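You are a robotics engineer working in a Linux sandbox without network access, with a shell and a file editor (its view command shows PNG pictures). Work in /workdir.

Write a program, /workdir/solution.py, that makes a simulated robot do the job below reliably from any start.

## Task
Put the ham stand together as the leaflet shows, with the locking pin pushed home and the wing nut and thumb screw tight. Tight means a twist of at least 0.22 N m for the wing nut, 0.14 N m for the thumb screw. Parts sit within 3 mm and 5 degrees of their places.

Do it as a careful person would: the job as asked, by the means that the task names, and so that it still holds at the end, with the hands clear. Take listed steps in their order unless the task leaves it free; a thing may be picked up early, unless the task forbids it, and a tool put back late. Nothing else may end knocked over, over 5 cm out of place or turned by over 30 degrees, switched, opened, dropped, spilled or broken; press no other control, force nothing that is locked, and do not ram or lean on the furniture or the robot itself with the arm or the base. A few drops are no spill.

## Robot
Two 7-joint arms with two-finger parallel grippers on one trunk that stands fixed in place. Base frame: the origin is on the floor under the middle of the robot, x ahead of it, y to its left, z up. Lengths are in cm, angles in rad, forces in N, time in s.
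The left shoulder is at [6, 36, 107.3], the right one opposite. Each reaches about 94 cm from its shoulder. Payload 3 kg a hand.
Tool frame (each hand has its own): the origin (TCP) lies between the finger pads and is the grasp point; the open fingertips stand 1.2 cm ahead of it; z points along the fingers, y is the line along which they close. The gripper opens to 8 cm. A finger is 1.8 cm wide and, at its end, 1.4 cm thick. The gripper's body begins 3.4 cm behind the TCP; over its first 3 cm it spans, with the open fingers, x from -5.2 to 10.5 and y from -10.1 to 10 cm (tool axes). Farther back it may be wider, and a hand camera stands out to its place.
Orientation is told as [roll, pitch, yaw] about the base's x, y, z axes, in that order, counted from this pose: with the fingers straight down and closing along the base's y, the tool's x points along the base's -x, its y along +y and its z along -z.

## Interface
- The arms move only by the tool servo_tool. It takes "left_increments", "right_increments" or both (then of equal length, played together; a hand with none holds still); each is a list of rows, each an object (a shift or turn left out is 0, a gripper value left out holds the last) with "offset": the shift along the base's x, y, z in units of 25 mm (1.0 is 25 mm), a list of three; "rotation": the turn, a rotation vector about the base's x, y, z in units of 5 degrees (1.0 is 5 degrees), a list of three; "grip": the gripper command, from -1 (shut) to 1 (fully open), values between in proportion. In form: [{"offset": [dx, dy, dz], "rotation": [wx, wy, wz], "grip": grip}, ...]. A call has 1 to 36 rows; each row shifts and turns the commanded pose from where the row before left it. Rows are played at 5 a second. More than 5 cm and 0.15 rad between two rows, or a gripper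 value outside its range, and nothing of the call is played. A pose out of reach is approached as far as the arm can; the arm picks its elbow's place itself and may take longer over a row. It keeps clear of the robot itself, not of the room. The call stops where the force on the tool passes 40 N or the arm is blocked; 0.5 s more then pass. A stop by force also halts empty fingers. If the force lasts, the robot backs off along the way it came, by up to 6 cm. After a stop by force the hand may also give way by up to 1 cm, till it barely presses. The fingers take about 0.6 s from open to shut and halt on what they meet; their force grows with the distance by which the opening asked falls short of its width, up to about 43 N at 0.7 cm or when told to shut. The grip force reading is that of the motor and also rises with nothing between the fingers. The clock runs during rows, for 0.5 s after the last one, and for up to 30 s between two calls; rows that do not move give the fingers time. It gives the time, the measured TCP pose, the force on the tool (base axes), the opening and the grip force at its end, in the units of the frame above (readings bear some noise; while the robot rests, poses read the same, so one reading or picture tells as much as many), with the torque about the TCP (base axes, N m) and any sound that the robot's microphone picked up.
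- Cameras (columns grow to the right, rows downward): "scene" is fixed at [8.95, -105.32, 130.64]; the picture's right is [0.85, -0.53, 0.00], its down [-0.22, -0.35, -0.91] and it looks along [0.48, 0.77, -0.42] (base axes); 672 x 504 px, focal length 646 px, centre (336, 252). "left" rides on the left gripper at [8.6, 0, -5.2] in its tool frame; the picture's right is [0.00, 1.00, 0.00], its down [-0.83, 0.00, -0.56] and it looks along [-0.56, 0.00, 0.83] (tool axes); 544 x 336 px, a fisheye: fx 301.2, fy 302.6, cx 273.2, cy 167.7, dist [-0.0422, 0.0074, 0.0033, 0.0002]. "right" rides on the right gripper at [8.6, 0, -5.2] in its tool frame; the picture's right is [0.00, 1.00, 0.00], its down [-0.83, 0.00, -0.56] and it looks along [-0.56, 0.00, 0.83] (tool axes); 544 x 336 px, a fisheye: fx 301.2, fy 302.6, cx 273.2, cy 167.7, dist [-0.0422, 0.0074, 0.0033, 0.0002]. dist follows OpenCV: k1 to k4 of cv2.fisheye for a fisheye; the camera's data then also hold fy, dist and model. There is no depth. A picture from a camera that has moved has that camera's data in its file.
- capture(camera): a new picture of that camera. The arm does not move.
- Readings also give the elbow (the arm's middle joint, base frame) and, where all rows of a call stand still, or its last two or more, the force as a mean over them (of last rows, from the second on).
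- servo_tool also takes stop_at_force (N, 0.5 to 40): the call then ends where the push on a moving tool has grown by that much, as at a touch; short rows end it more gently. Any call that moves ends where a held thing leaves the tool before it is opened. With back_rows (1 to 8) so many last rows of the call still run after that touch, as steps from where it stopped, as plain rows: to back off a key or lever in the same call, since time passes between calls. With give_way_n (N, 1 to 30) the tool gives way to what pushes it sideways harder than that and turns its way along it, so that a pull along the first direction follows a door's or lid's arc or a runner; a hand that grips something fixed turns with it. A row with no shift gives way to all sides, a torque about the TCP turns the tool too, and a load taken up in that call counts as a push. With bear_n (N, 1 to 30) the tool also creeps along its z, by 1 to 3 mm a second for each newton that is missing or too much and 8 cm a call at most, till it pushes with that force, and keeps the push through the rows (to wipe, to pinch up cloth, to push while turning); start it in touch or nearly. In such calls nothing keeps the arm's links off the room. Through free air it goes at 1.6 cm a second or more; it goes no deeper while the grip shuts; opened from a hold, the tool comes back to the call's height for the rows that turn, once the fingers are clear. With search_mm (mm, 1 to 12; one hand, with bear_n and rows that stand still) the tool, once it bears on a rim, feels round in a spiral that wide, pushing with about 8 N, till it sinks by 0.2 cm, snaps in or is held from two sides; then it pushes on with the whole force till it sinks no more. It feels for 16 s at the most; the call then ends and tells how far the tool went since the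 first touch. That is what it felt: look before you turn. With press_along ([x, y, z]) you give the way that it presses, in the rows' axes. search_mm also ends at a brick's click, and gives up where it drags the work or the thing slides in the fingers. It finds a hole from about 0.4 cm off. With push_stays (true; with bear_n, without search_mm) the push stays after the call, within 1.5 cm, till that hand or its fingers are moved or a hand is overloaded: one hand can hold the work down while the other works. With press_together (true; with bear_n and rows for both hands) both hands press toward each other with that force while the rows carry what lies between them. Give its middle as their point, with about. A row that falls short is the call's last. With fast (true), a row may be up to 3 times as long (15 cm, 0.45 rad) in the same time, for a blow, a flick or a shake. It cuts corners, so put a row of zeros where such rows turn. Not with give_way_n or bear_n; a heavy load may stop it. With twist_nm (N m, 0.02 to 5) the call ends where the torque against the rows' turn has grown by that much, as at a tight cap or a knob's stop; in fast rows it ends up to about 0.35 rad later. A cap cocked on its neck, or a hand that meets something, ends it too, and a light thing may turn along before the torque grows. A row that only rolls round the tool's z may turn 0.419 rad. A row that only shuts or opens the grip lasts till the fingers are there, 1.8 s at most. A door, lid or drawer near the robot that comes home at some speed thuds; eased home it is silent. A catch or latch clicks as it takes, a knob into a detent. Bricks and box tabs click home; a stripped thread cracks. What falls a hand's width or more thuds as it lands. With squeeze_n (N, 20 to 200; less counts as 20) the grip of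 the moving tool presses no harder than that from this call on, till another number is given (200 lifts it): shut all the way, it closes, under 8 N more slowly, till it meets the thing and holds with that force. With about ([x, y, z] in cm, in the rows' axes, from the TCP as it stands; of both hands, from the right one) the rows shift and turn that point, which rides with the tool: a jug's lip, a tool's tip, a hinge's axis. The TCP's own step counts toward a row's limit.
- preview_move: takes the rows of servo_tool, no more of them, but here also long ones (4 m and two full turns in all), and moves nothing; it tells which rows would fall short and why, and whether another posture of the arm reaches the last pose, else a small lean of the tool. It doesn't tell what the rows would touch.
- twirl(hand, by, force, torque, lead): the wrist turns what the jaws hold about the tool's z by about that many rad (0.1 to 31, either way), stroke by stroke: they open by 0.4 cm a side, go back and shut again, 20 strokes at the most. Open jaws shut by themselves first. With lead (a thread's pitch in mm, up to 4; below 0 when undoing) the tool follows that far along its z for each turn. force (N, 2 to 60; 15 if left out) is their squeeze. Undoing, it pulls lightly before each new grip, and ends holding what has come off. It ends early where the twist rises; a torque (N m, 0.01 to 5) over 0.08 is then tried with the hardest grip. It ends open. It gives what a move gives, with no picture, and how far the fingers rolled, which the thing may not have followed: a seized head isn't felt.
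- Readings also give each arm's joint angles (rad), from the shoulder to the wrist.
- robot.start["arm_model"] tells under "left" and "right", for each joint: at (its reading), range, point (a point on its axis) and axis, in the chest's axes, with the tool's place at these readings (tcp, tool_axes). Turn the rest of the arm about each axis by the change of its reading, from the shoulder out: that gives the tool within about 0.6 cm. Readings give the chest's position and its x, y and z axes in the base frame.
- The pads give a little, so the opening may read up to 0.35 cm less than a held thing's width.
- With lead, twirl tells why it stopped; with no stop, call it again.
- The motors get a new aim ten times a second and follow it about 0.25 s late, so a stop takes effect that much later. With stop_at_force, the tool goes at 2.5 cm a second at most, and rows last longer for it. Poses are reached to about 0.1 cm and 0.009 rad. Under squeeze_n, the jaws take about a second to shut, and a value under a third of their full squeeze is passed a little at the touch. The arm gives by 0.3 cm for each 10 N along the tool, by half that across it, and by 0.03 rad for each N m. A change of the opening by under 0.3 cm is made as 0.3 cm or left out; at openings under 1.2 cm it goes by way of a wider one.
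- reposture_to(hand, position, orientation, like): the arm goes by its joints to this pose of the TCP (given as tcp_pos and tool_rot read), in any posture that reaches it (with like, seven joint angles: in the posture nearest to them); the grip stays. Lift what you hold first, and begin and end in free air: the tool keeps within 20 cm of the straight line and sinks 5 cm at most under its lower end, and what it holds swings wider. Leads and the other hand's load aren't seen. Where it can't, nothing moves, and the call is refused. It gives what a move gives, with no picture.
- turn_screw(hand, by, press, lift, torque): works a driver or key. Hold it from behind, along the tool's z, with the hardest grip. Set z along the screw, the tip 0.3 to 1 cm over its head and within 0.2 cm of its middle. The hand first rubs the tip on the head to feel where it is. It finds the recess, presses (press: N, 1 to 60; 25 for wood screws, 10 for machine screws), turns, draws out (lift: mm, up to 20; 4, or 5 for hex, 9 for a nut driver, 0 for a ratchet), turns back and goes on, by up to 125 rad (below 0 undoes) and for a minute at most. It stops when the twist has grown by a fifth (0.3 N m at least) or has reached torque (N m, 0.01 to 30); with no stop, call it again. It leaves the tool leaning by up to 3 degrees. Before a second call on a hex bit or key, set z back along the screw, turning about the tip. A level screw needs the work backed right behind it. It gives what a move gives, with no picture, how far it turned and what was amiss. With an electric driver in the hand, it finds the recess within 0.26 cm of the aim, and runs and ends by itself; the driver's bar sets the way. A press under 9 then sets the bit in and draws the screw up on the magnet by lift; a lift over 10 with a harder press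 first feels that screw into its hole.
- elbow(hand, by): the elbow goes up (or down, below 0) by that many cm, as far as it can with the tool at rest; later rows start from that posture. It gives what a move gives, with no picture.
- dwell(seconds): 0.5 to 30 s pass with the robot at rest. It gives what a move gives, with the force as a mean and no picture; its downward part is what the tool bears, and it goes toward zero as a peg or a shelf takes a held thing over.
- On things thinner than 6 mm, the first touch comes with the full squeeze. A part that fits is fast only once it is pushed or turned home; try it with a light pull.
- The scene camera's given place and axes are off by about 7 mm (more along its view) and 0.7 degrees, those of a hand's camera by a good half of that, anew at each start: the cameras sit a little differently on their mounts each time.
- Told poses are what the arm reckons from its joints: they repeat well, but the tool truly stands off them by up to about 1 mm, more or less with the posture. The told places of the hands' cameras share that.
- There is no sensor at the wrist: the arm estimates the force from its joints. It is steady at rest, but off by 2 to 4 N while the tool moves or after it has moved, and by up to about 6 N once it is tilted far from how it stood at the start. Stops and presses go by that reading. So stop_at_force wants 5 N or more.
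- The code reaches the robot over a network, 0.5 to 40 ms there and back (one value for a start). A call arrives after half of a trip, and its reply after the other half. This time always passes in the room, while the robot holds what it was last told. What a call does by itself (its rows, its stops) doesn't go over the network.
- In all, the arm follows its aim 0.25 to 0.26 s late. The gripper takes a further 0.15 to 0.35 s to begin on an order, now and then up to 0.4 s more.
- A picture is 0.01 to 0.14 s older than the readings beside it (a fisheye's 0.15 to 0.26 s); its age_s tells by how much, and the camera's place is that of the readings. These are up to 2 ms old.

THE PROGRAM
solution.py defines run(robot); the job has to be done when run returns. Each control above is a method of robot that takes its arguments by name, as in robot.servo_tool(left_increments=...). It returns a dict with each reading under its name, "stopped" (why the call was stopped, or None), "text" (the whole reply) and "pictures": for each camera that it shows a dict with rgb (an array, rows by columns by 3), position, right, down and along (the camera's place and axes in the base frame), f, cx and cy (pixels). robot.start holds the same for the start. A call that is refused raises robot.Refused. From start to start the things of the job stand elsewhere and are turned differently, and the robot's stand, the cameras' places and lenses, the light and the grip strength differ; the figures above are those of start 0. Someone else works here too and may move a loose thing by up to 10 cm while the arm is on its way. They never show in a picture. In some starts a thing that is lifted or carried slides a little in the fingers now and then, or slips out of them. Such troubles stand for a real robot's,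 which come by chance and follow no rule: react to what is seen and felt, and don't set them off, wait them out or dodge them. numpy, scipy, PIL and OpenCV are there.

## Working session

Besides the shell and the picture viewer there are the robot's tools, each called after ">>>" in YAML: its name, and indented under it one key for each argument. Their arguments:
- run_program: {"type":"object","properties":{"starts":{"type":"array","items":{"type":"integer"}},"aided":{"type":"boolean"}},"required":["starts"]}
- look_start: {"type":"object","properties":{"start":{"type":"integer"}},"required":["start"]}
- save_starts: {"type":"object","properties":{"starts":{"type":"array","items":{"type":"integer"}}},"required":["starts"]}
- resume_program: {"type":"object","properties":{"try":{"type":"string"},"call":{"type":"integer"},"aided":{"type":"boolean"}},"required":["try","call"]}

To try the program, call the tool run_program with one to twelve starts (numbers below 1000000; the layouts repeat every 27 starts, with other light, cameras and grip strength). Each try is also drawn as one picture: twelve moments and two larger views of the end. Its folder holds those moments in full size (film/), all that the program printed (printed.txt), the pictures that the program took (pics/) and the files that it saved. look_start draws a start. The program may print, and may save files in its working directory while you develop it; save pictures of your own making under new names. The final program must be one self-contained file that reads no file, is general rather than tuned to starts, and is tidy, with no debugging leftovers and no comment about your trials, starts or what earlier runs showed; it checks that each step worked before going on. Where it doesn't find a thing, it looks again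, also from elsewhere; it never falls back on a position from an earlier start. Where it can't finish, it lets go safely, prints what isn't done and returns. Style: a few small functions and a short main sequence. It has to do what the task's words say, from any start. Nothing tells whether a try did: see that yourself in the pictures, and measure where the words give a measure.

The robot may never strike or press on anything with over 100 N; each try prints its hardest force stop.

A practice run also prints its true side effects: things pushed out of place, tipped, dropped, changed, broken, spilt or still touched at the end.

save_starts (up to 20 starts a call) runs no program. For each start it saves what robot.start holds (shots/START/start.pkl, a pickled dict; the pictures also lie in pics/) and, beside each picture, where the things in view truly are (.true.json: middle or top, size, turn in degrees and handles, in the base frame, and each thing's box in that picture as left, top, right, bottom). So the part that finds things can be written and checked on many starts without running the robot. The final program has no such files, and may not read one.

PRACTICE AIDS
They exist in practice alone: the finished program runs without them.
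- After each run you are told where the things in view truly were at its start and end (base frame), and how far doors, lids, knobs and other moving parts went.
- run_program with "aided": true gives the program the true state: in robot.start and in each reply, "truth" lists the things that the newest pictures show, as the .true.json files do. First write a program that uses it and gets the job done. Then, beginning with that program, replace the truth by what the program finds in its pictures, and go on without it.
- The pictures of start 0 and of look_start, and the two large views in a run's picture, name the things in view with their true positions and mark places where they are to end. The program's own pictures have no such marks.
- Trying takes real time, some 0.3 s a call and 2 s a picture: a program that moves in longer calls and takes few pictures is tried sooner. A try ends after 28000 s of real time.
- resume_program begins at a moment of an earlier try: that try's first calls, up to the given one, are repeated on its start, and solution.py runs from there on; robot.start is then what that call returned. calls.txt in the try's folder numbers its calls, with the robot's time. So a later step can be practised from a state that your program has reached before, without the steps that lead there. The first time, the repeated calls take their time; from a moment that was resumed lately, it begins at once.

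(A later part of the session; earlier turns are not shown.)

```bash
cd /workdir && ls && wc -l src/*.py && cat t15.py && cat solution.py
```

```text
__pycache__
build.py
cam.py
core.py
dev.py
devv.py
dv.py
exp.py
fake.py
harness.py
lay.py
leaning.pkl
mfit.py
mfit2.py
off0.pkl
off1.pkl
p1.py
p2.py
p3.py
p4.py
p5.py
p6.py
p7.py
pics
runs
shots
smoke.py
solution.py
src
start0
sub.py
t1.py
t10.py
t11.py
t12.py
t13.py
t14.py
t15.py
t2.py
t3.py
t4.py
t5.py
t6.py
t7.py
t8.py
t9.py
tab.py
tv.py
v1.py
v2.py
v3.py
why.py
why2.py
x1.py
x10.py
x2.py
x3.py
x4.py
x5.py
x6.py
x7.py
x8.py
x9.py
  182 src/a_geo.py
  144 src/b_parts.py
  266 src/c_arm.py
  213 src/d_see.py
  105 src/e_plan.py
  279 src/f_bench.py
  175 src/g_steps.py
  364 src/h_job.py
 1728 total
"offline: the whole job on the kinematic stand-in.  t15.py all|fir,sec LAYOUTS ; env FAR, NOISE"
from fake import *
import contextlib,warnings; warnings.simplefilter('ignore')
core.rough_fit=lambda*a:0
core.FAR=float(os.environ.get('FAR',core.FAR)); NOISE=int(os.environ.get('NOISE',1))
def wrap(name,pre=None,post=None):
    f=getattr(core,name)
    def g(*a,**k):
        if pre: pre(*a,**k)
        r=f(*a,**k)
        return post and post(r,*a,**k) or r
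    setattr(core,name,g)
def say(t): CUR['txt']+=t
tilt=lambda arm:np.degrees(np.arccos(-arm.tool[2,2].clip(-1,1)))
wrap('seize',lambda bench,arm,part,grasp:setattr(arm.robot,'want',grasp.width))
wrap('pick',lambda bench,leg,part:say(leg.arm.side[0]+('[%s]'%part.name[:3] if part.name!=CUR['name'] else '')),lambda r,bench,leg,part:say('%.0f%s'%(tilt(leg.arm),'(%.0f)'%leg.cost if leg.cost>7 else '')))
wrap('slide_base',lambda *a:say(' SLIDE'))
wrap('brace',None,lambda r,b,arm,k:say('H%.0f%s'%(tilt(arm),'p'*(arm.width<.1))))
wrap('turning_room',None,lambda r,*a:say('T%s%d'%(r[0].side[0],r[2])))
Fake.twirl=lambda s,**k:dict(s.s,stopped='twist',text='twist')
def _ins(b,arm,p,*a,**k):
    if p.shape is NUT and CUR['strokes']: p.pose=place_of(b,p)@turn(Z,CUR['spin'])
wrap('inspect',None,_ins)
wrap('wring',lambda arm,t:say('W%s%.0f'%(arm.side[0],tilt(arm))))
def bear(arm,way,n,**k):
    if arm.held and arm.held.shape is NUT: arm.move(shift(z=-.7)@arm.tool)
    if arm.held and arm.held.shape is PIN: arm.move(shift(*way*offset(CUR['bench'],arm.held)[0])@arm.tool)
Arm.bear=bear
Arm.twist=lambda arm,n:1. if n==2 else 0
_roll=Arm.roll
def roll(arm,deg,*a,**k):
    _roll(arm,min(deg,10) if CUR["strokes"]>2 else deg,*a,**k); b=CUR['bench']; p=b.things[CUR['name']]; CUR['strokes']+=deg>0
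    if CUR['strokes']>2 and deg>0: return 'torque'
Arm.roll=roll
for s in map(int,sys.argv[2:]):
    robot=Fake(s); bench=Bench(robot); t0=time.time(); CUR.update(txt='',s=s,bench=bench); seed(bench,s); bench.fences()
    rng=np.random.default_rng(s+100*NOISE)
    if NOISE:
        for t in bench.things.values(): t.nudge(rng.normal(size=6)*((.05,.05,.03,.005,.005,.01) if t.name in LEAFLET else (.05,.05,.02,0,0,.002)))
    for n in ['base']+list(LEAFLET):
        CUR.update(name=n,strokes=0,spin=float(os.environ.get('SPIN',rng.uniform(0,180))))
        for attempt in range(2):
          try:
            if n=='base': base_path(bench) and core.slide_base(bench,base_path(bench))
            elif n[:3] in sys.argv[1] or sys.argv[1]=='all': 
                say(' '+n[:3]+':')
                if cornered(bench,bench.things[n]):
                    say('SHOVE'); shove_board(bench); B=bench.things['board']
                    for t in [B]+[bench.things[m] for m in bench.to_do() if bench.things[m].middle[2]>82]: t.pose=shift(2.2)@t.pose
                install(bench,n)
            break
          except Trouble as e:
            say('FAIL(%s@%s)'%(str(e)[:40],'/'.join(f.name for f in traceback.extract_tb(sys.exc_info()[2])[2:] if f.name not in 'g')))
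            open('/tmp/fail_%d_%s.pkl'%(s,n[:3]),'wb').write(dumps((bench,robot.s))); let_go(bench)
            if 'no way to grasp' in str(e): break
        if n!='base' and n not in bench.done: bench.things[n].pose=place_of(bench,bench.things[n]); bench.done.append(n)
    for a in bench.arms: bench.park(a)
    print(s,'%.0fs'%(time.time()-t0),CUR['txt'],flush=True); LOG.clear()
import sys; sys.path.insert(0,'/workdir')
from dv import *
@go
def run(robot): core.run(robot)
```

```bash
cd /workdir && cat src/a_geo.py src/b_parts.py src/c_arm.py
```

```text
"""Puts the ham stand together as its leaflet shows.  Lengths in cm; a pose is a 4 x 4 matrix."""
import collections
import contextlib
import functools
import itertools

import cv2
import numpy as np
from scipy.sparse.csgraph import dijkstra
from scipy.spatial import ConvexHull
from scipy.spatial.transform import Rotation

X, Y, Z = np.eye(3)


# ---------------------------------------------------------------- poses

def pose(at=(0, 0, 0), axes=None):
    out = np.eye(4)
    out[:3, 3] = at
    if axes is not None:
        out[:3, :3] = axes
    return out


def shift(x=0., y=0., z=0.):
    return pose((x, y, z))


def turn(axis, degrees):
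    return pose(axes=Rotation.from_rotvec(unit(axis) * np.radians(degrees)).as_matrix())


@functools.cache
def turns(fold):
    """The turns about z after which a thing of so many folds looks alike."""
    return np.array([turn(Z, 360 * k / fold) for k in range(fold)])


def unit(v):
    return v / (np.linalg.norm(v, axis=-1, keepdims=True) + 1e-12)


def inv(p):
    return np.linalg.inv(p)


def carry(p, points):
    """Points given in the frame of a pose, or of each of many poses, in the outer frame."""
    at = p[..., :3, 3]
    return np.asarray(points) @ np.swapaxes(p[..., :3, :3], -1, -2) + (at if p.ndim == 2 else at[..., None, :])


def nudge(p, step):
    """The pose shifted by step[:3] and turned about its own origin by the rotation vector step[3:]."""
    return pose(p[:3, 3] + step[:3], Rotation.from_rotvec(step[3:]).as_matrix() @ p[:3, :3])


def gap(a, b):
    """The step that nudges pose a into pose b."""
    return np.r_[b[:3, 3] - a[:3, 3], Rotation.from_matrix(b[:3, :3] @ a[:3, :3].T).as_rotvec()]


def apart(a, b):
    """Distance in cm and angle in degrees between two poses."""
    step = gap(a, b)
    return np.linalg.norm(step[:3]), np.degrees(np.linalg.norm(step[3:]))


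def heading(p):
    return np.degrees(np.arctan2(p[1, 0], p[0, 0]))


def flat(p, height):
    """The pose made level, at a height."""
    return shift(*p[:2, 3], height) @ turn(Z, heading(p))


# ---------------------------------------------------------------- shapes

def box(x0, x1, y0, y1, z0, z1):
    return np.array(list(itertools.product((x0, x1), (y0, y1), (z0, z1))), float)


def lathe(*profile, at=np.eye(4), n=24):
    """A round body about z from (radius, height) pairs."""
    a = (np.arange(n) + .5) * 2 * np.pi / n
    return carry(at, np.vstack([np.c_[r * np.cos(a), r * np.sin(a), np.full(n, h)] for r, h in profile]))


def prism(axis, lo, hi, *outline):
    """An outline in the other two axes, drawn out along one axis."""
    return np.array([np.insert(np.array(p, float), axis, w) for p in outline for w in (lo, hi)])


def skin(corners, step):
    """Points spread over the surface of a convex body."""
    hull = ConvexHull(corners)
    points = [hull.points[hull.vertices]]
    for triangle in hull.points[hull.simplices]:
        n = int(np.ptp(triangle, axis=0).max() / step * 2) + 1
        points.append(np.array([(i, j, n - i - j) for i in range(n + 1) for j in range(n + 1 - i)]) @ triangle / n)
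    points = np.vstack(points)
    return points[np.unique(np.floor(points / step), axis=0, return_index=True)[1]]


class Convex:
    def __init__(self, points):
        self.hull = ConvexHull(points)
        self.planes = self.hull.equations[np.unique(self.hull.equations.round(4) + 0., axis=0, return_index=True)[1]]

    def depth(self, points):
        """How far points lie outside (above 0) or inside."""
        return (points @ self.planes[:, :3].T + self.planes[:, 3]).max(-1)

    def span(self, points, rays):
        """Where rays enter and leave."""
        out = points @ self.planes[:, :3].T + self.planes[:, 3]
        rate = rays @ self.planes[:, :3].T + 1e-9
        t = -out / rate
        return np.where(rate < 0, t, 0).max(1).clip(0), np.where(rate > 0, t, 1e9).min(1)

    def edges(self, step):
        """Rows of place, direction, the normals of both faces and the length that the row stands for."""
        hull = self.hull
        for face, (corners, others) in enumerate(zip(hull.simplices, hull.neighbors)):
            for k, other in enumerate(others):
                m, n = hull.equations[[face, other], :3]
                if face < other and m @ n < .9995:
                    a, b = hull.points[np.delete(corners, k)]
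                    count = max(1, round(np.linalg.norm(b - a) / step))
                    for t in (np.arange(count) + .5) / count:
                        yield np.r_[a + t * (b - a), unit(b - a), m, n, np.linalg.norm(b - a) / count]


class Solid:
    """Convex bodies less convex hollows."""

    def __init__(self, bodies, hollows=()):
        self.bodies, self.hollows = [Convex(b) for b in bodies], [Convex(h) for h in hollows]
        self.corners = np.vstack(bodies)
        self.low, self.high = self.corners.min(0), self.corners.max(0)
        self.middle = (self.low + self.high) / 2
        self.radius = np.linalg.norm(self.corners - self.middle, axis=1).max()

    def depth(self, points):
        depth = np.min([b.depth(points) for b in self.bodies], 0)
        return np.max([depth] + [-h.depth(points) for h in self.hollows], 0)

    def hides(self, points, eye):
        rays = unit(eye - points)
        start = points + .04 * rays
        hollows = [h.span(start, rays) for h in self.hollows]
        hidden = np.zeros(len(points), bool)
        for body in self.bodies:
            enter, leave = body.span(start, rays)
            for lo, hi in hollows * 2:
                enter = np.where((lo <= enter + .01) & (hi > enter), hi, enter)
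            hidden |= (leave > enter + .02) & (enter < np.linalg.norm(eye - points, axis=1))
        return hidden


class Shape(Solid):
    """A solid with the edges that a camera can see of it."""

    def __init__(self, bodies, hollows=(), step=.3):
        super().__init__(bodies, hollows)
        rows = np.array([row for c in self.bodies + self.hollows for row in c.edges(step)])
        at, way, m = rows[:, :3], rows[:, 3:6], rows[:, 6:9]
        ring = [at + .015 * (np.cos(a) * m + np.sin(a) * np.cross(way, m)) for a in np.arange(.05, 6.3, np.pi / 18)]
        filled = np.mean([self.depth(p) < 0 for p in ring], 0)
        sharp = abs(filled - .5) > .07
        keep = (filled > .02) & (filled < .98) & (sharp | ((m * rows[:, 9:12]).sum(1) > .85))
        self.rows, self.sharp = rows[keep], sharp[keep]

    def outline(self, eye):
        """The edge rows seen from a place in the shape's own frame."""
        toward = eye - self.rows[:, :3]
        rim = ((toward * self.rows[:, 6:9]).sum(1) > 0) != ((toward * self.rows[:, 9:12]).sum(1) > 0)
        rows = self.rows[self.sharp | rim]
        return rows[~self.hides(rows[:, :3], eye)]



# ---------------------------------------------------------------- the hand

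HAND = [np.vstack([box(-1.9, 1.9, -10.2, 10.2, -3.5, -3.4), box(-3.1, 3.1, -10.2, 10.2, -10, -7.5)]),
        box(-5.4, -3, -1.5, 1.5, -8.6, -4.8), box(7.3, 11, -1.5, 1.5, -8.4, -4.7),
        prism(1, -1.2, 1.2, (3, -10.3), (3, -8.3), (8, -6.3), (8, -8.3))]
FINGER = [box(-.9, .9, 0, 1.4, -.45, 1.25), prism(0, -1, 1, (.3, -.45), (1.4, -.45), (2.6, -2.2), (2.6, -3.4), (.8, -3.4))]
HAND_SKIN = np.vstack([skin(body, 1.2) for body in HAND])
FINGER_SKIN = np.vstack([skin(body, .5) for body in FINGER])


def fingers(width):
    return [turn(Z, side) @ shift(y=width / 2) for side in (0, 180)]


def hand_points(width):
    return np.vstack([HAND_SKIN] + [carry(finger, FINGER_SKIN) for finger in fingers(width)])


# ---------------------------------------------------------------- the parts

ROUND = 12
SLACK = .8


class Kind(Shape):
    """A part that goes home along its own -z by a stroke and looks alike after one of so many folds about z.

    A pinch is where the jaws can take it: a point, the line of closing, the width there and a cost;
    a low one may also be taken so far aside, with the pads' corners.  The fingers sink a little deeper into a shallow grasp.
    A rest is a turn after which it lies still on a level top; a small part may also lean in any way.
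    The first so many rests are steady enough to put it down in.  A plain part shows nothing but its rim.
    """

    def __init__(self, bodies, hollows=(), fold=1, stroke=0., pinches=(), rests=((X, 0),), steady=1, step=.2, plain=False):
        super().__init__(bodies, hollows, step)
        self.fold, self.stroke, self.steady = fold, stroke, steady
        self.sharp &= not plain
        self.skin = np.vstack([skin(body, .8) for body in bodies])
        self.grasps = [grasp for pinch in pinches for grasp in self.grasps_at(*pinch)]
        self.rests = self.leans = [self.lowered(turn(*rest)) for rest in rests]
        if self.radius < 3 and len(rests) > 1:
            self.leans = [self.lowered(turn(X, tilt) @ turn(Z, spin)) for tilt in range(0, 181, 20)
                          for spin in range(0, 360 // fold if tilt % 180 else 1, 30)]

    def grasps_at(self, at, across, width, cost, aside=0.):
        """Tool poses all round a pinch at which the hand stays clear of the rest of the part."""
        points, across = hand_points(width + SLACK), unit(np.array(across))
        places = [(aside, .95), (-aside, .95)] if aside else [(0, .4), (0, .7), (0, .95)][:3 - (0 < abs(across[1]) < .3)]
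        for side, angle, (x, lead) in itertools.product((1, -1), range(0, 360, 15), places):
            ahead = turn(across, angle)[:3, :3] @ unit(np.cross(across, np.cross(across, Y if across[2] > .8 else Z)))
            tool = pose(at, np.c_[np.cross(side * across, ahead), side * across, ahead]) @ shift(x, 0, -lead)
            if (self.fold % 2 or across[2] or side > 0) and self.depth(carry(tool, points)).min() > .1:
                back = max(3.5, 2.5 - carry(inv(tool), self.skin)[abs(carry(inv(tool), self.skin)[:, 0]) < 2.2, 2].min())
                yield Grasp(tool, width, back, cost + 2 * lead ** 2, .2 * (lead > .9 and self.radius < 3))

    def lowered(self, at):
        """The part so turned, on a level top, with its middle over the origin."""
        return shift(*-carry(at, self.middle)[:2], -carry(at, self.corners)[:, 2].min()) @ at

    def headings(self, rests, degrees):
        """The rests, turned in steps to every heading that looks different."""
        poses = []
        for rest in rests:
            arc = 360 / self.fold if abs(rest[2, 2]) > .99 else 360
            count = 1 if arc == 360 / ROUND else int(np.ceil(arc / degrees))
            poses += [turn(Z, yaw) @ rest for yaw in np.arange(count) * arc / count]
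        return poses


Grasp = collections.namedtuple('Grasp', 'tool width back cost sink skew', defaults=(0, 0))
RING = shift(3.05, 0, 3.72) @ turn(Y, 90)
WING = np.array([(.7, .25), (1.6, .47), (1.96, 1.38), (1.84, 2.28), (1.33, 2.28), (.7, 1.24)])


def tray(x, y, r, z):
    """A flat rectangle with rounded corners."""
    return np.vstack([lathe((r, z), at=shift(a * (x - r), b * (y - r)), n=16) for a in (1, -1) for b in (1, -1)])


BLOCK = Kind([prism(0, -3, 3, (-1.18, 0), (1.41, 0), (1.41, 1.2), (-.38, 4.53), (-1.18, 4.53)), box(-2.48, 2.48, -.69, .69, -1.55, 0)],
             stroke=1.65, pinches=[((0, -.6, 3.7), X, 6, .3), ((0, -.4, 3), X, 6, 0), ((0, -.1, 1.8), X, 6, 0), ((0, .115, .5), Y, 2.6, 1.5)],
             rests=[(X, 0), (X, 90), (X, -118.2), (Y, 90), (Y, -90)], steady=5)
SPIKE = Kind([lathe((.54, 0), (.54, 1.6)), lathe((1.19, 1.6), (1.19, 2.8), (.5, 3.1)), lathe((.5, 3.1), (.15, 4.6))],
             fold=ROUND, stroke=1.6, pinches=[((0, 0, 2.55), Y, 2.36, 0)], rests=[(X, 0), (X, 68)], step=.15)
DISH = Kind([np.vstack([tray(5.48, 3.48, .75, 2), tray(5.35, 3.35, .65, 0)])], [np.vstack([tray(5.38, 3.38, .7, 2), tray(5.08, 3.05, .45, .12)])],
            fold=2, stroke=.5, pinches=[((0, 0, 1.3), Y, 7, 0), ((3, 0, 1.3), Y, 7, .5), ((-3, 0, 1.3), Y, 7, .5)], step=.3)
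UPRIGHT = Kind([box(-2.5, 2.5, -1.5, 1.5, 0, 20), prism(1, -1.5, 1.5, (2.5, 14.07), (7.2, 18.67), (7.2, 20), (2.5, 20)),
                lathe((.31, 20), (.31, 22.13), at=shift(-.6)), lathe((.2, 20), (.2, 20.95), at=shift(2))],
               [lathe((.52, -1.5), (.52, 1.5), at=shift(z=4.2) @ turn(X, 90))], stroke=6, step=.3,
               pinches=[((x, 0, z), Y, 3, 0) for x, z in ((1, 18.8), (-1, 18.8), (4, 18.8), (-1, 15), (-1, 11))]
               + [((0, 0, z), X, 5, 0) for z in (12.5, 9.5)] + [((0, 0, z), X, 5, 1) for z in (6, 2.5)],
               rests=[(X, 0), (X, 90), (X, -90), (Y, -90)], steady=3)
UPRIGHT.grasps += [Grasp(grasp.tool @ turn(X, skew), 3.1, grasp.back, grasp.cost + 5, 0, skew)
                   for grasp in UPRIGHT.grasps if grasp.tool[2, 2] < -.99 for skew in (-7, 7)]
PIN = Kind([lathe((.3, 0), (.435, .43), (.435, 5.47)), lathe((.8, 5.47), (.99, 6.3), (.99, 9.27), (.69, 9.7))],
           fold=ROUND, stroke=5.5, pinches=[((0, 0, 6.8), Y, 1.96, 0)], rests=[(X, 90)], plain=True)
COLLAR = Kind([box(-4.75, 4.75, -1.5, 1.5, 0, .4), lathe((3.31, -1.1), (3.31, 1.1), at=RING, n=48), lathe((.96, 6.8), (.96, 7.9), at=shift(3.05))],
              [lathe((.455, 0), (.455, .4), at=shift(-2.95)), lathe((.35, 0), (.35, .4), at=shift(-.35)),
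               lathe((3, -1.1), (3, 1.1), at=RING, n=48), lathe((.43, 6.3), (.43, 7.9), at=shift(3.05))],
              stroke=2.13, pinches=[((3.05, 0, 6.7), X, 2.2, 0), ((3.05, 3.1, 3.72), X, 2.2, .5), ((3.05, -3.1, 3.72), X, 2.2, .5)],
              rests=[(X, 0), (X, 56.4), (X, -56.4), (Y, -132), (Y, 95)])
WASHER = Kind([lathe((1.225, 0), (1.225, .4))], [lathe((.45, 0), (.45, .4))],
              fold=ROUND, stroke=1.73, pinches=[((0, 0, .1), Y, 2.45, 0), ((0, 0, .4), Y, 2.45, 4)], step=.15)
NUT = Kind([lathe((.91, 0), (.755, 1.22))] + [prism(1, -.17, .17, *WING * (side, 1)) for side in (1, -1)], [lathe((.43, 0), (.43, 1.22))],
           fold=2, stroke=1.33, rests=[(X, 118.9), (X, 0), (X, 97)], steady=3, step=.12,
           pinches=[((0, 0, 1.6), X, 3.94, 0), ((0, 0, 1.35), X, 3.94, .1), ((0, 0, 1.38), X, 3.94, .5, .5),
                    ((0, 0, 1.4), (1, .2, 0), 3.92, 2), ((0, 0, 1.4), (1, -.2, 0), 3.92, 2),
                    ((0, -.47, .84), (0, .483, .875), 1.9, 2), ((0, 0, .8), Z, 1.62, 2), ((.35, 0, 1), Z, 1.85, 4)])
SCREW = Kind([lathe((.37, 0), (.37, 2.42)), lathe((.79, 2.42), (.79, 2.98)), lathe((1.49, 2.98), (1.49, 4.18))],
             fold=ROUND, stroke=2.4, pinches=[((0, 0, 3.55), Y, 2.9, 0), ((0, 0, 1.3), Y, .72, 5)], rests=[(X, 68.6), (X, 180), (X, 96)], steady=2, step=.15, plain=True)

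BASE = Shape([box(-20, 20, -7.49, 7.49, 0, 2.8), box(-17.2, -9.8, -3.125, 3.125, 2.8, 7)],
             [box(-16.17, -10.83, -1.56, 1.56, 1, 7), box(-5.63, 5.63, -3.64, 3.64, 2.32, 2.8),
              lathe((.54, -3.125), (.54, 3.125), at=shift(-13.5, 0, 5.2) @ turn(X, 90)), lathe((.65, .8), (.65, 2.8), at=shift(12.5))]
             + [box(9.94, 15.06, y - .76, y + .76, 1.1, 2.8) for y in (-4.7, 4.7)], step=.5)
BOARD = Shape([box(-17.5, 17.5, -12.5, 12.5, 0, 1.4), box(-16.1, -8.7, 5.85, 11.15, 1.4, 3.4),
               box(13.35, 15.65, 1.85, 4.15, 1.4, 2.2), box(13.35, 15.65, -4.65, -2.35, 1.4, 2.6),
< truncated lines 302-307 >
...board's holders keep their parts.
HOLDERS = {
    'first block': shift(12.5, 9.8, 2.1), 'second block': shift(4.5, 9.8, 2.1), 'spike': shift(14.5, 3, .6),
    'upright': shift(-12.4, 8.5, 1.35), 'pin': shift(5, -1.05, 3.2) @ turn(X, 90), 'washer': shift(10.8, -8, 2.2),
    'thumb screw': shift(14.5, -3.5, .4),
}

# Name: kind, the part that takes it, and its place in that part's frame; in the leaflet's order.
LEAFLET = {
    'first block': (BLOCK, 'base', shift(12.5, -4.7, 2.83)),
    'second block': (BLOCK, 'base', shift(12.5, 4.7, 2.83) @ turn(Z, 180)),
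    'spike': (SPIKE, 'base', shift(12.5, 0, 1.2)),
    'dish': (DISH, 'base', shift(0, 0, 2.32)),
    'upright': (UPRIGHT, 'base', shift(-13.5, 0, 1)),
    'pin': (PIN, 'base', shift(-13.5, 2.33, 5.2) @ turn(X, 90)),
    'collar': (COLLAR, 'upright', shift(2.35, 0, 20)),
    'washer': (WASHER, 'upright', shift(-.6, 0, 20.4)),
    'wing nut': (NUT, 'upright', shift(-.6, 0, 20.8)),
    'thumb screw': (SCREW, 'collar', shift(3.05, 0, 5.5)),
}


# ---------------------------------------------------------------- the arms

MARGIN = 1.6
BACK = 4.


class Trouble(Exception):
    """A step did not work."""


class NoWay(Trouble):
    """An arm cannot get to a pose."""


class Thing:
    """A shape and where it is."""

    def __init__(self, name, shape, at):
        self.name, self.shape, self.pose = name, shape, at

    @property
    def middle(self):
        return carry(self.pose, self.shape.middle)

    def nudge(self, step):
        """Shifts it and turns it about its middle."""
        self.pose = nudge(self.pose @ shift(*self.shape.middle), step) @ shift(*-self.shape.middle)


def clearance(points, things, radii=0., far=3.):
    """For each set of points, or of balls, how far it stays from the things; no more than far is told."""
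    flat, radii = points.reshape(-1, 3), np.broadcast_to(radii, points.shape[:-1]).ravel()
    least, low, high = np.full(len(flat), far), points.min(-2), points.max(-2)
    reach = far + radii.max()
    for thing in things:
        corners = carry(thing.pose, thing.shape.corners)
        lo, hi = corners.min(0) - reach, corners.max(0) + reach
        near = np.flatnonzero(np.repeat(((high > lo) & (low < hi)).all(-1), points.shape[-2]))
        near = near[((flat[near] > lo) & (flat[near] < hi)).all(1)]
        if len(near):
            least[near] = np.minimum(least[near], thing.shape.depth(carry(inv(thing.pose), flat[near])) - radii[near])
    return least.reshape(points.shape[:-1]).min(-1)


class Chain:
    """The kinematics of one arm, for many postures at once."""
    RADII = np.array([6.5, 5.5, 5.5, 6.5, 6.2, 6.5, 6.8, 6.8, 8.5])

    def __init__(self, start, side):
        model, chest = start['arm_model'][side], pose(start['chest position'], np.transpose(start['chest axes']))
        self.at, (self.low, self.high) = np.array(model['at']), np.transpose(model['range'])
        self.points, self.axes = carry(chest, model['point']), unit(np.array(model['axis']) @ chest[:3, :3].T)
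        self.tool, self.mirror = read_pose(start, side), np.sign(self.axes[0, 2])
        self.low, self.high = self.low + (.2, .1, 1.5, .55, .9, .9, .12), self.high - (.2, .1, 1.5, .15, .9, .15, .12)

    def forward(self, q):
        """The tool's poses, and a point and the axis of each joint."""
        frame, points, axes = np.tile(np.eye(4), (len(q), 1, 1)), [], []
        for point, axis, angle in zip(self.points, self.axes, (q - self.at).T[..., None, None]):
            points.append(carry(frame, point[None])[:, 0])
            axes.append(frame[:, :3, :3] @ axis)
            spin = np.zeros((4, 4))
            spin[:3] = np.c_[np.cross(np.eye(3), axis), np.cross(point, axis)]
            frame = frame @ (np.eye(4) + np.sin(angle) * spin + (1 - np.cos(angle)) * (spin @ spin))
        return frame @ self.tool, np.stack(points, 1), np.stack(axes, 1)

    def seed(self, tools):
        """Elbow-up postures that point the arm at the tools and roll the hand like them."""
        way = tools[:, :3, 3] - 20 * tools[:, :3, 2] - self.points[0]
        q = np.tile([0, .4, 0, 1.7, 0, 1.5, 0], (len(tools), 1))
        q[:, 0] = np.arctan2(way[:, 1], way[:, 0]) * self.mirror
        now, _, axes = self.forward(q)
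        spin = tools[:, :3, :3] @ np.swapaxes(now[:, :3, :3], 1, 2)
        sine = (axes[:, 6] * np.cross(np.swapaxes(now[:, :3, :3], 1, 2), np.swapaxes(tools[:, :3, :3], 1, 2)).sum(1)).sum(1)
        cosine = np.trace(spin, axis1=1, axis2=2) - (now[:, :3, 2] * tools[:, :3, 2]).sum(1)
        middle = (self.low[6] + self.high[6]) / 2
        q[:, 6] = (np.arctan2(sine, cosine) - middle + np.pi) % (2 * np.pi) + middle - np.pi
        return q

    def solve(self, tools, q=None, pull=.1, rounds=16):
        """Postures that come nearest to the tool poses, and the strain in each: infinite where it falls short."""
        q = self.seed(tools) if q is None else np.array(np.broadcast_to(q, (len(tools), 7)))
        for left in range(rounds, -1, -1):
            now, points, axes = self.forward(q)
            miss = np.c_[(tools - now)[:, :3, 3] / 30, np.cross(now[:, :3, :3], tools[:, :3, :3], axis=1).sum(2) / 2]
            if left:
                rates = np.concatenate([np.cross(axes, now[:, None, :3, 3] - points) / 30, axes], 2)
                ease = -pull * (left > 4) * q * (0, 0, 1, 0, .5, 0, 0)
                wanted = miss - (ease[:, None] @ rates)[:, 0]
                rates = rates * np.where((q <= self.low) | (q >= self.high), .1 if left % 4 else 1, 1)[..., None]
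                step = ease + (rates @ np.linalg.solve(np.swapaxes(rates, 1, 2) @ rates + .003 * np.eye(6), wanted[..., None]))[..., 0]
                q = (q + step / np.maximum(1, abs(step).max(1, keepdims=True) / .4)).clip(self.low, self.high)
        room = np.minimum(q - self.low, self.high - q)
        strain = ((1 - room / .4).clip(0) ** 2).sum(1) + .3 * (q[:, 2] ** 2 + q[:, 4] ** 2)
        facing = (now[:, :3, :3] * tools[:, :3, :3]).sum((1, 2)) > 2
        return q, np.where((np.linalg.norm(miss, axis=1) < .003) & facing, strain, np.inf)

    def balls(self, q):
        """Where the balls lie that enclose the wrist and the forearm."""
        tool, points, axes = self.forward(q)
        forearm = [points[:, 5] + self.mirror * (inward * axes[:, 5] - back * axes[:, 4])
                   for back, inward in ((0, 0), (0, 7.5), (9, 6.5), (19, 2), (28, 0))]
        return np.stack([tool[:, :3, 3] - back * tool[:, :3, 2] for back in (14, 19, 25)] + forearm + [points[:, 3]], 1)


def read_pose(reply, side):
    return pose(reply[side + '_tcp_pos'], Rotation.from_euler('xyz', reply[side + '_tool_rot']).as_matrix()) @ turn(Y, 180)


def row_for(a, b):
    step = gap(a, b)
    return dict(offset=list(step[:3] / 2.5), rotation=list(np.degrees(step[3:]) / 5))


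def jaws(width):
    return dict(grip=float(np.clip(width / 4 - 1, -1, 1)))


class Arm:
    """One arm: its latest readings, what it holds, and its moves."""

    def __init__(self, robot, side):
        self.robot, self.side, self.chain = robot, side, Chain(robot.start, side)
        self.aim = self.held = self.hold = self.leg = None
        self.shunned = []
        self.note(robot.start)
        lens = robot.start['pictures'][side]
        self.mount = inv(self.tool) @ pose(lens['position'], Rotation.from_matrix(np.c_[lens['right'], lens['down'], lens['along']]).as_matrix())

    def note(self, reply):
        side = self.side
        self.tool, self.joints = read_pose(reply, side), np.array(reply[side + '_joint angles'])
        self.width = reply[side + '_grip_width']
        if self.held:
            self.held.pose = self.tool @ self.hold
            if self.width < self.leg.grasp.width - .55:
                name, self.held = self.held.name, None
                raise Trouble('the %s has slipped out' % name)
        return reply

    def play(self, rows, **options):
        return self.note(self.robot.servo_tool(**{self.side + '_increments': rows}, **options))

    def follow(self, poses, **options):
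        """Takes the tool through poses that lie a row apart.  Tells why it was stopped, if it was."""
        for first in range(0, len(poses), 36):
            piece = list(poses[first:first + 36])
            rows = [row_for(a, b) for a, b in zip([self.tool if first == 0 else poses[first - 1]] + piece, piece)]
            stopped = self.play(rows, **options)['stopped']
            if stopped:
                return stopped

    def move(self, to, step=2., **options):
        """A straight move."""
        return self.follow(between([self.tool, to], step), **options)

    def settle(self, to):
        """Goes to a pose near by as exactly as the joints' steps allow."""
        for _ in range(5):
            self.move(to, step=.4)
            if apart(self.tool, to)[0] < .045:
                break

    def bear(self, way, newtons, rows=8, **options):
        """Creeps on till the hand pushes with a force."""
        return self.play([{}] * rows, bear_n=newtons, press_along=list(way), **options)

    def twist(self, count):
        """The torque about the upright, as a mean of some readings at rest."""
        return np.mean([self.robot.dwell(seconds=.5)[self.side + '_wrist_torque'][2] for _ in range(count)])

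    def roll(self, degrees, pace, before=(), after=(), **options):
        """Rolls the tool about its own z, by so many degrees a row."""
        count = int(abs(degrees) / pace) + 1
        return self.play([*before, *[dict(rotation=list(self.tool[:3, 2] * degrees / count / 5))] * count, *after], **options)['stopped']

    def wrist_room(self):
        """How many degrees the tool can still roll about its own z: back and on."""
        return sorted(np.degrees(self.chain.mirror * (limit[6] - self.joints[6])) for limit in (self.chain.low, self.chain.high))

    def grip(self, width, **options):
        self.play([jaws(width), {}], **options)

    def body(self, tool=None):
        """This arm as a thing in the other one's way: as it stands, or as it would at a tool pose, with some margin."""
        tool, q, margin = (self.tool, self.joints[None], 0) if tool is None else (tool, self.chain.solve(tool[None])[0], 1)
        balls = carry(inv(tool), self.chain.balls(q)[0])
        cube = lathe((.5, -1), (1.05, -.45), (1.05, .45), (.5, 1), n=8)
        bodies = HAND + [carry(finger, body) for finger in fingers(self.width) for body in FINGER]
        return Thing(self.side + ' arm', Solid(bodies + [at + r * cube for at, r in zip(balls, self.chain.RADII + margin)]), tool)

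    def room(self, q, things, tools=None, width=None):
        """The clearance of the arm, and of what it holds, in each of these postures."""
        points = hand_points(self.width if width is None else width)
        if self.held:
            points = np.vstack([points, carry(self.hold, self.held.shape.skin)])
        tools = self.chain.forward(q)[0] if tools is None else tools
        return np.minimum(clearance(carry(tools, points), things), clearance(self.chain.balls(q), things, self.chain.RADII))

    def route(self, to, end, things):
        """The shortest clear chain of straight joint moves to a posture, by way of postures round both ends and high between them."""
        scattered = np.random.default_rng(0).normal((-.5, 0, 1), 1, (60, 3)) * np.linspace(1.5, 9, 60)[:, None]
        offsets = np.vstack([np.outer((3, 6, 10, 15, 22, 30), Z), scattered])
        middle = (self.joints + end) / 2
        high = shift(-8, 0, 20) @ self.chain.forward(middle[None])[0][0]
        nodes = np.vstack([self.chain.solve(np.array([shift(*offset) @ at for offset in offsets[::k]]), q)[0]
                           for at, q, k in ((self.tool, self.joints, 1), (to, end, 1), (high, middle, 3))])
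        nodes = np.vstack([self.joints, end, nodes[self.room(nodes, things) > MARGIN]])
        rooms = self.room(nodes, things)
        rooms[:2] -= .1 + abs(rooms[:2]) / 2
        lengths = np.linalg.norm((nodes[:, None] - nodes) * (1, 1, .7, .7, .4, .4, .2), axis=2) + .1

        @functools.cache
        def clear(a, b):
            way = abs(nodes[b] - nodes[a]).max()
            share = np.linspace(0, 1, int(way / .03) + 3)
            needed = np.minimum(np.minimum(rooms[a] + 3 * way * share, rooms[b] + 3 * way * (1 - share)), MARGIN - .1)
            q = nodes[a] + share[:, None] * (nodes[b] - nodes[a])
            return all((self.room(q[k::3], things) >= needed[k::3]).all() for k in (1, 0, 2))

        for _ in range(600):
            before, path = dijkstra(lengths, indices=0, return_predecessors=True)[1], [1]
            if before[1] < 0:
                break
            while path[0]:
                path.insert(0, before[path[0]])
            edges = sorted(zip(path, path[1:]), key=lambda edge: rooms[list(edge)].min())
            blocked = next((edge for edge in edges if not clear(*edge)), None)
            if not blocked:
                return nodes[path]
            lengths[blocked] = 0
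            lengths[:, [node for node in blocked if node > 1]] *= 1.1
        raise NoWay('the %s arm finds no free way' % self.side)

    def travel(self, to, things):
        """Goes to a pose round whatever is in the way."""
        for _ in range(3):
            (end,), (strain,) = self.chain.solve(to[None], self.chain.solve((to @ shift(z=BACK))[None])[0], pull=0)
            if np.isinf(strain):
                raise NoWay('the %s arm cannot reach' % self.side)
            corners, poses = self.route(to, end, things), [self.tool]
            for a, b in zip(corners, corners[1:]):
                tools = self.chain.forward(np.linspace(a, b, 30))[0]
                errors = np.linspace(gap(tools[0], poses[-1]), gap(tools[-1], to) * (b == end).all(), 30)
                poses += between([nudge(*pair) for pair in zip(tools, errors)], 3.)
            stopped = self.follow(poses[1:])
            if stopped:
                raise Trouble(stopped)
            distance, angle = apart(self.tool, to)
            if distance < .4 and angle < 2:
                return
        raise NoWay('the %s arm falls short' % self.side)


def between(poses, step):
    """Poses along a path, at most step cm and 7 degrees apart and closer at its ends; the first is left out."""
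    steps = np.array([gap(a, b) for a, b in zip(poses, poses[1:])])
    along = np.r_[0, np.cumsum(np.maximum(np.linalg.norm(steps[:, :3], axis=1) / step, np.linalg.norm(steps[:, 3:], axis=1) / .12) + 1e-6)]
    for count in itertools.count(max(1, int(along[-1]))):
        pace = np.minimum(np.minimum(np.arange(count) + 1, count - np.arange(count)) * max(.3, .6 / step), 1)
        if pace.sum() >= along[-1]:
            break
    places = np.interp(np.cumsum(pace) / pace.sum() * along[-1], along, np.arange(len(poses)))
    return [nudge(poses[k], steps[k] * (place - k)) for place in places for k in [min(int(place), len(steps) - 1)]]
```

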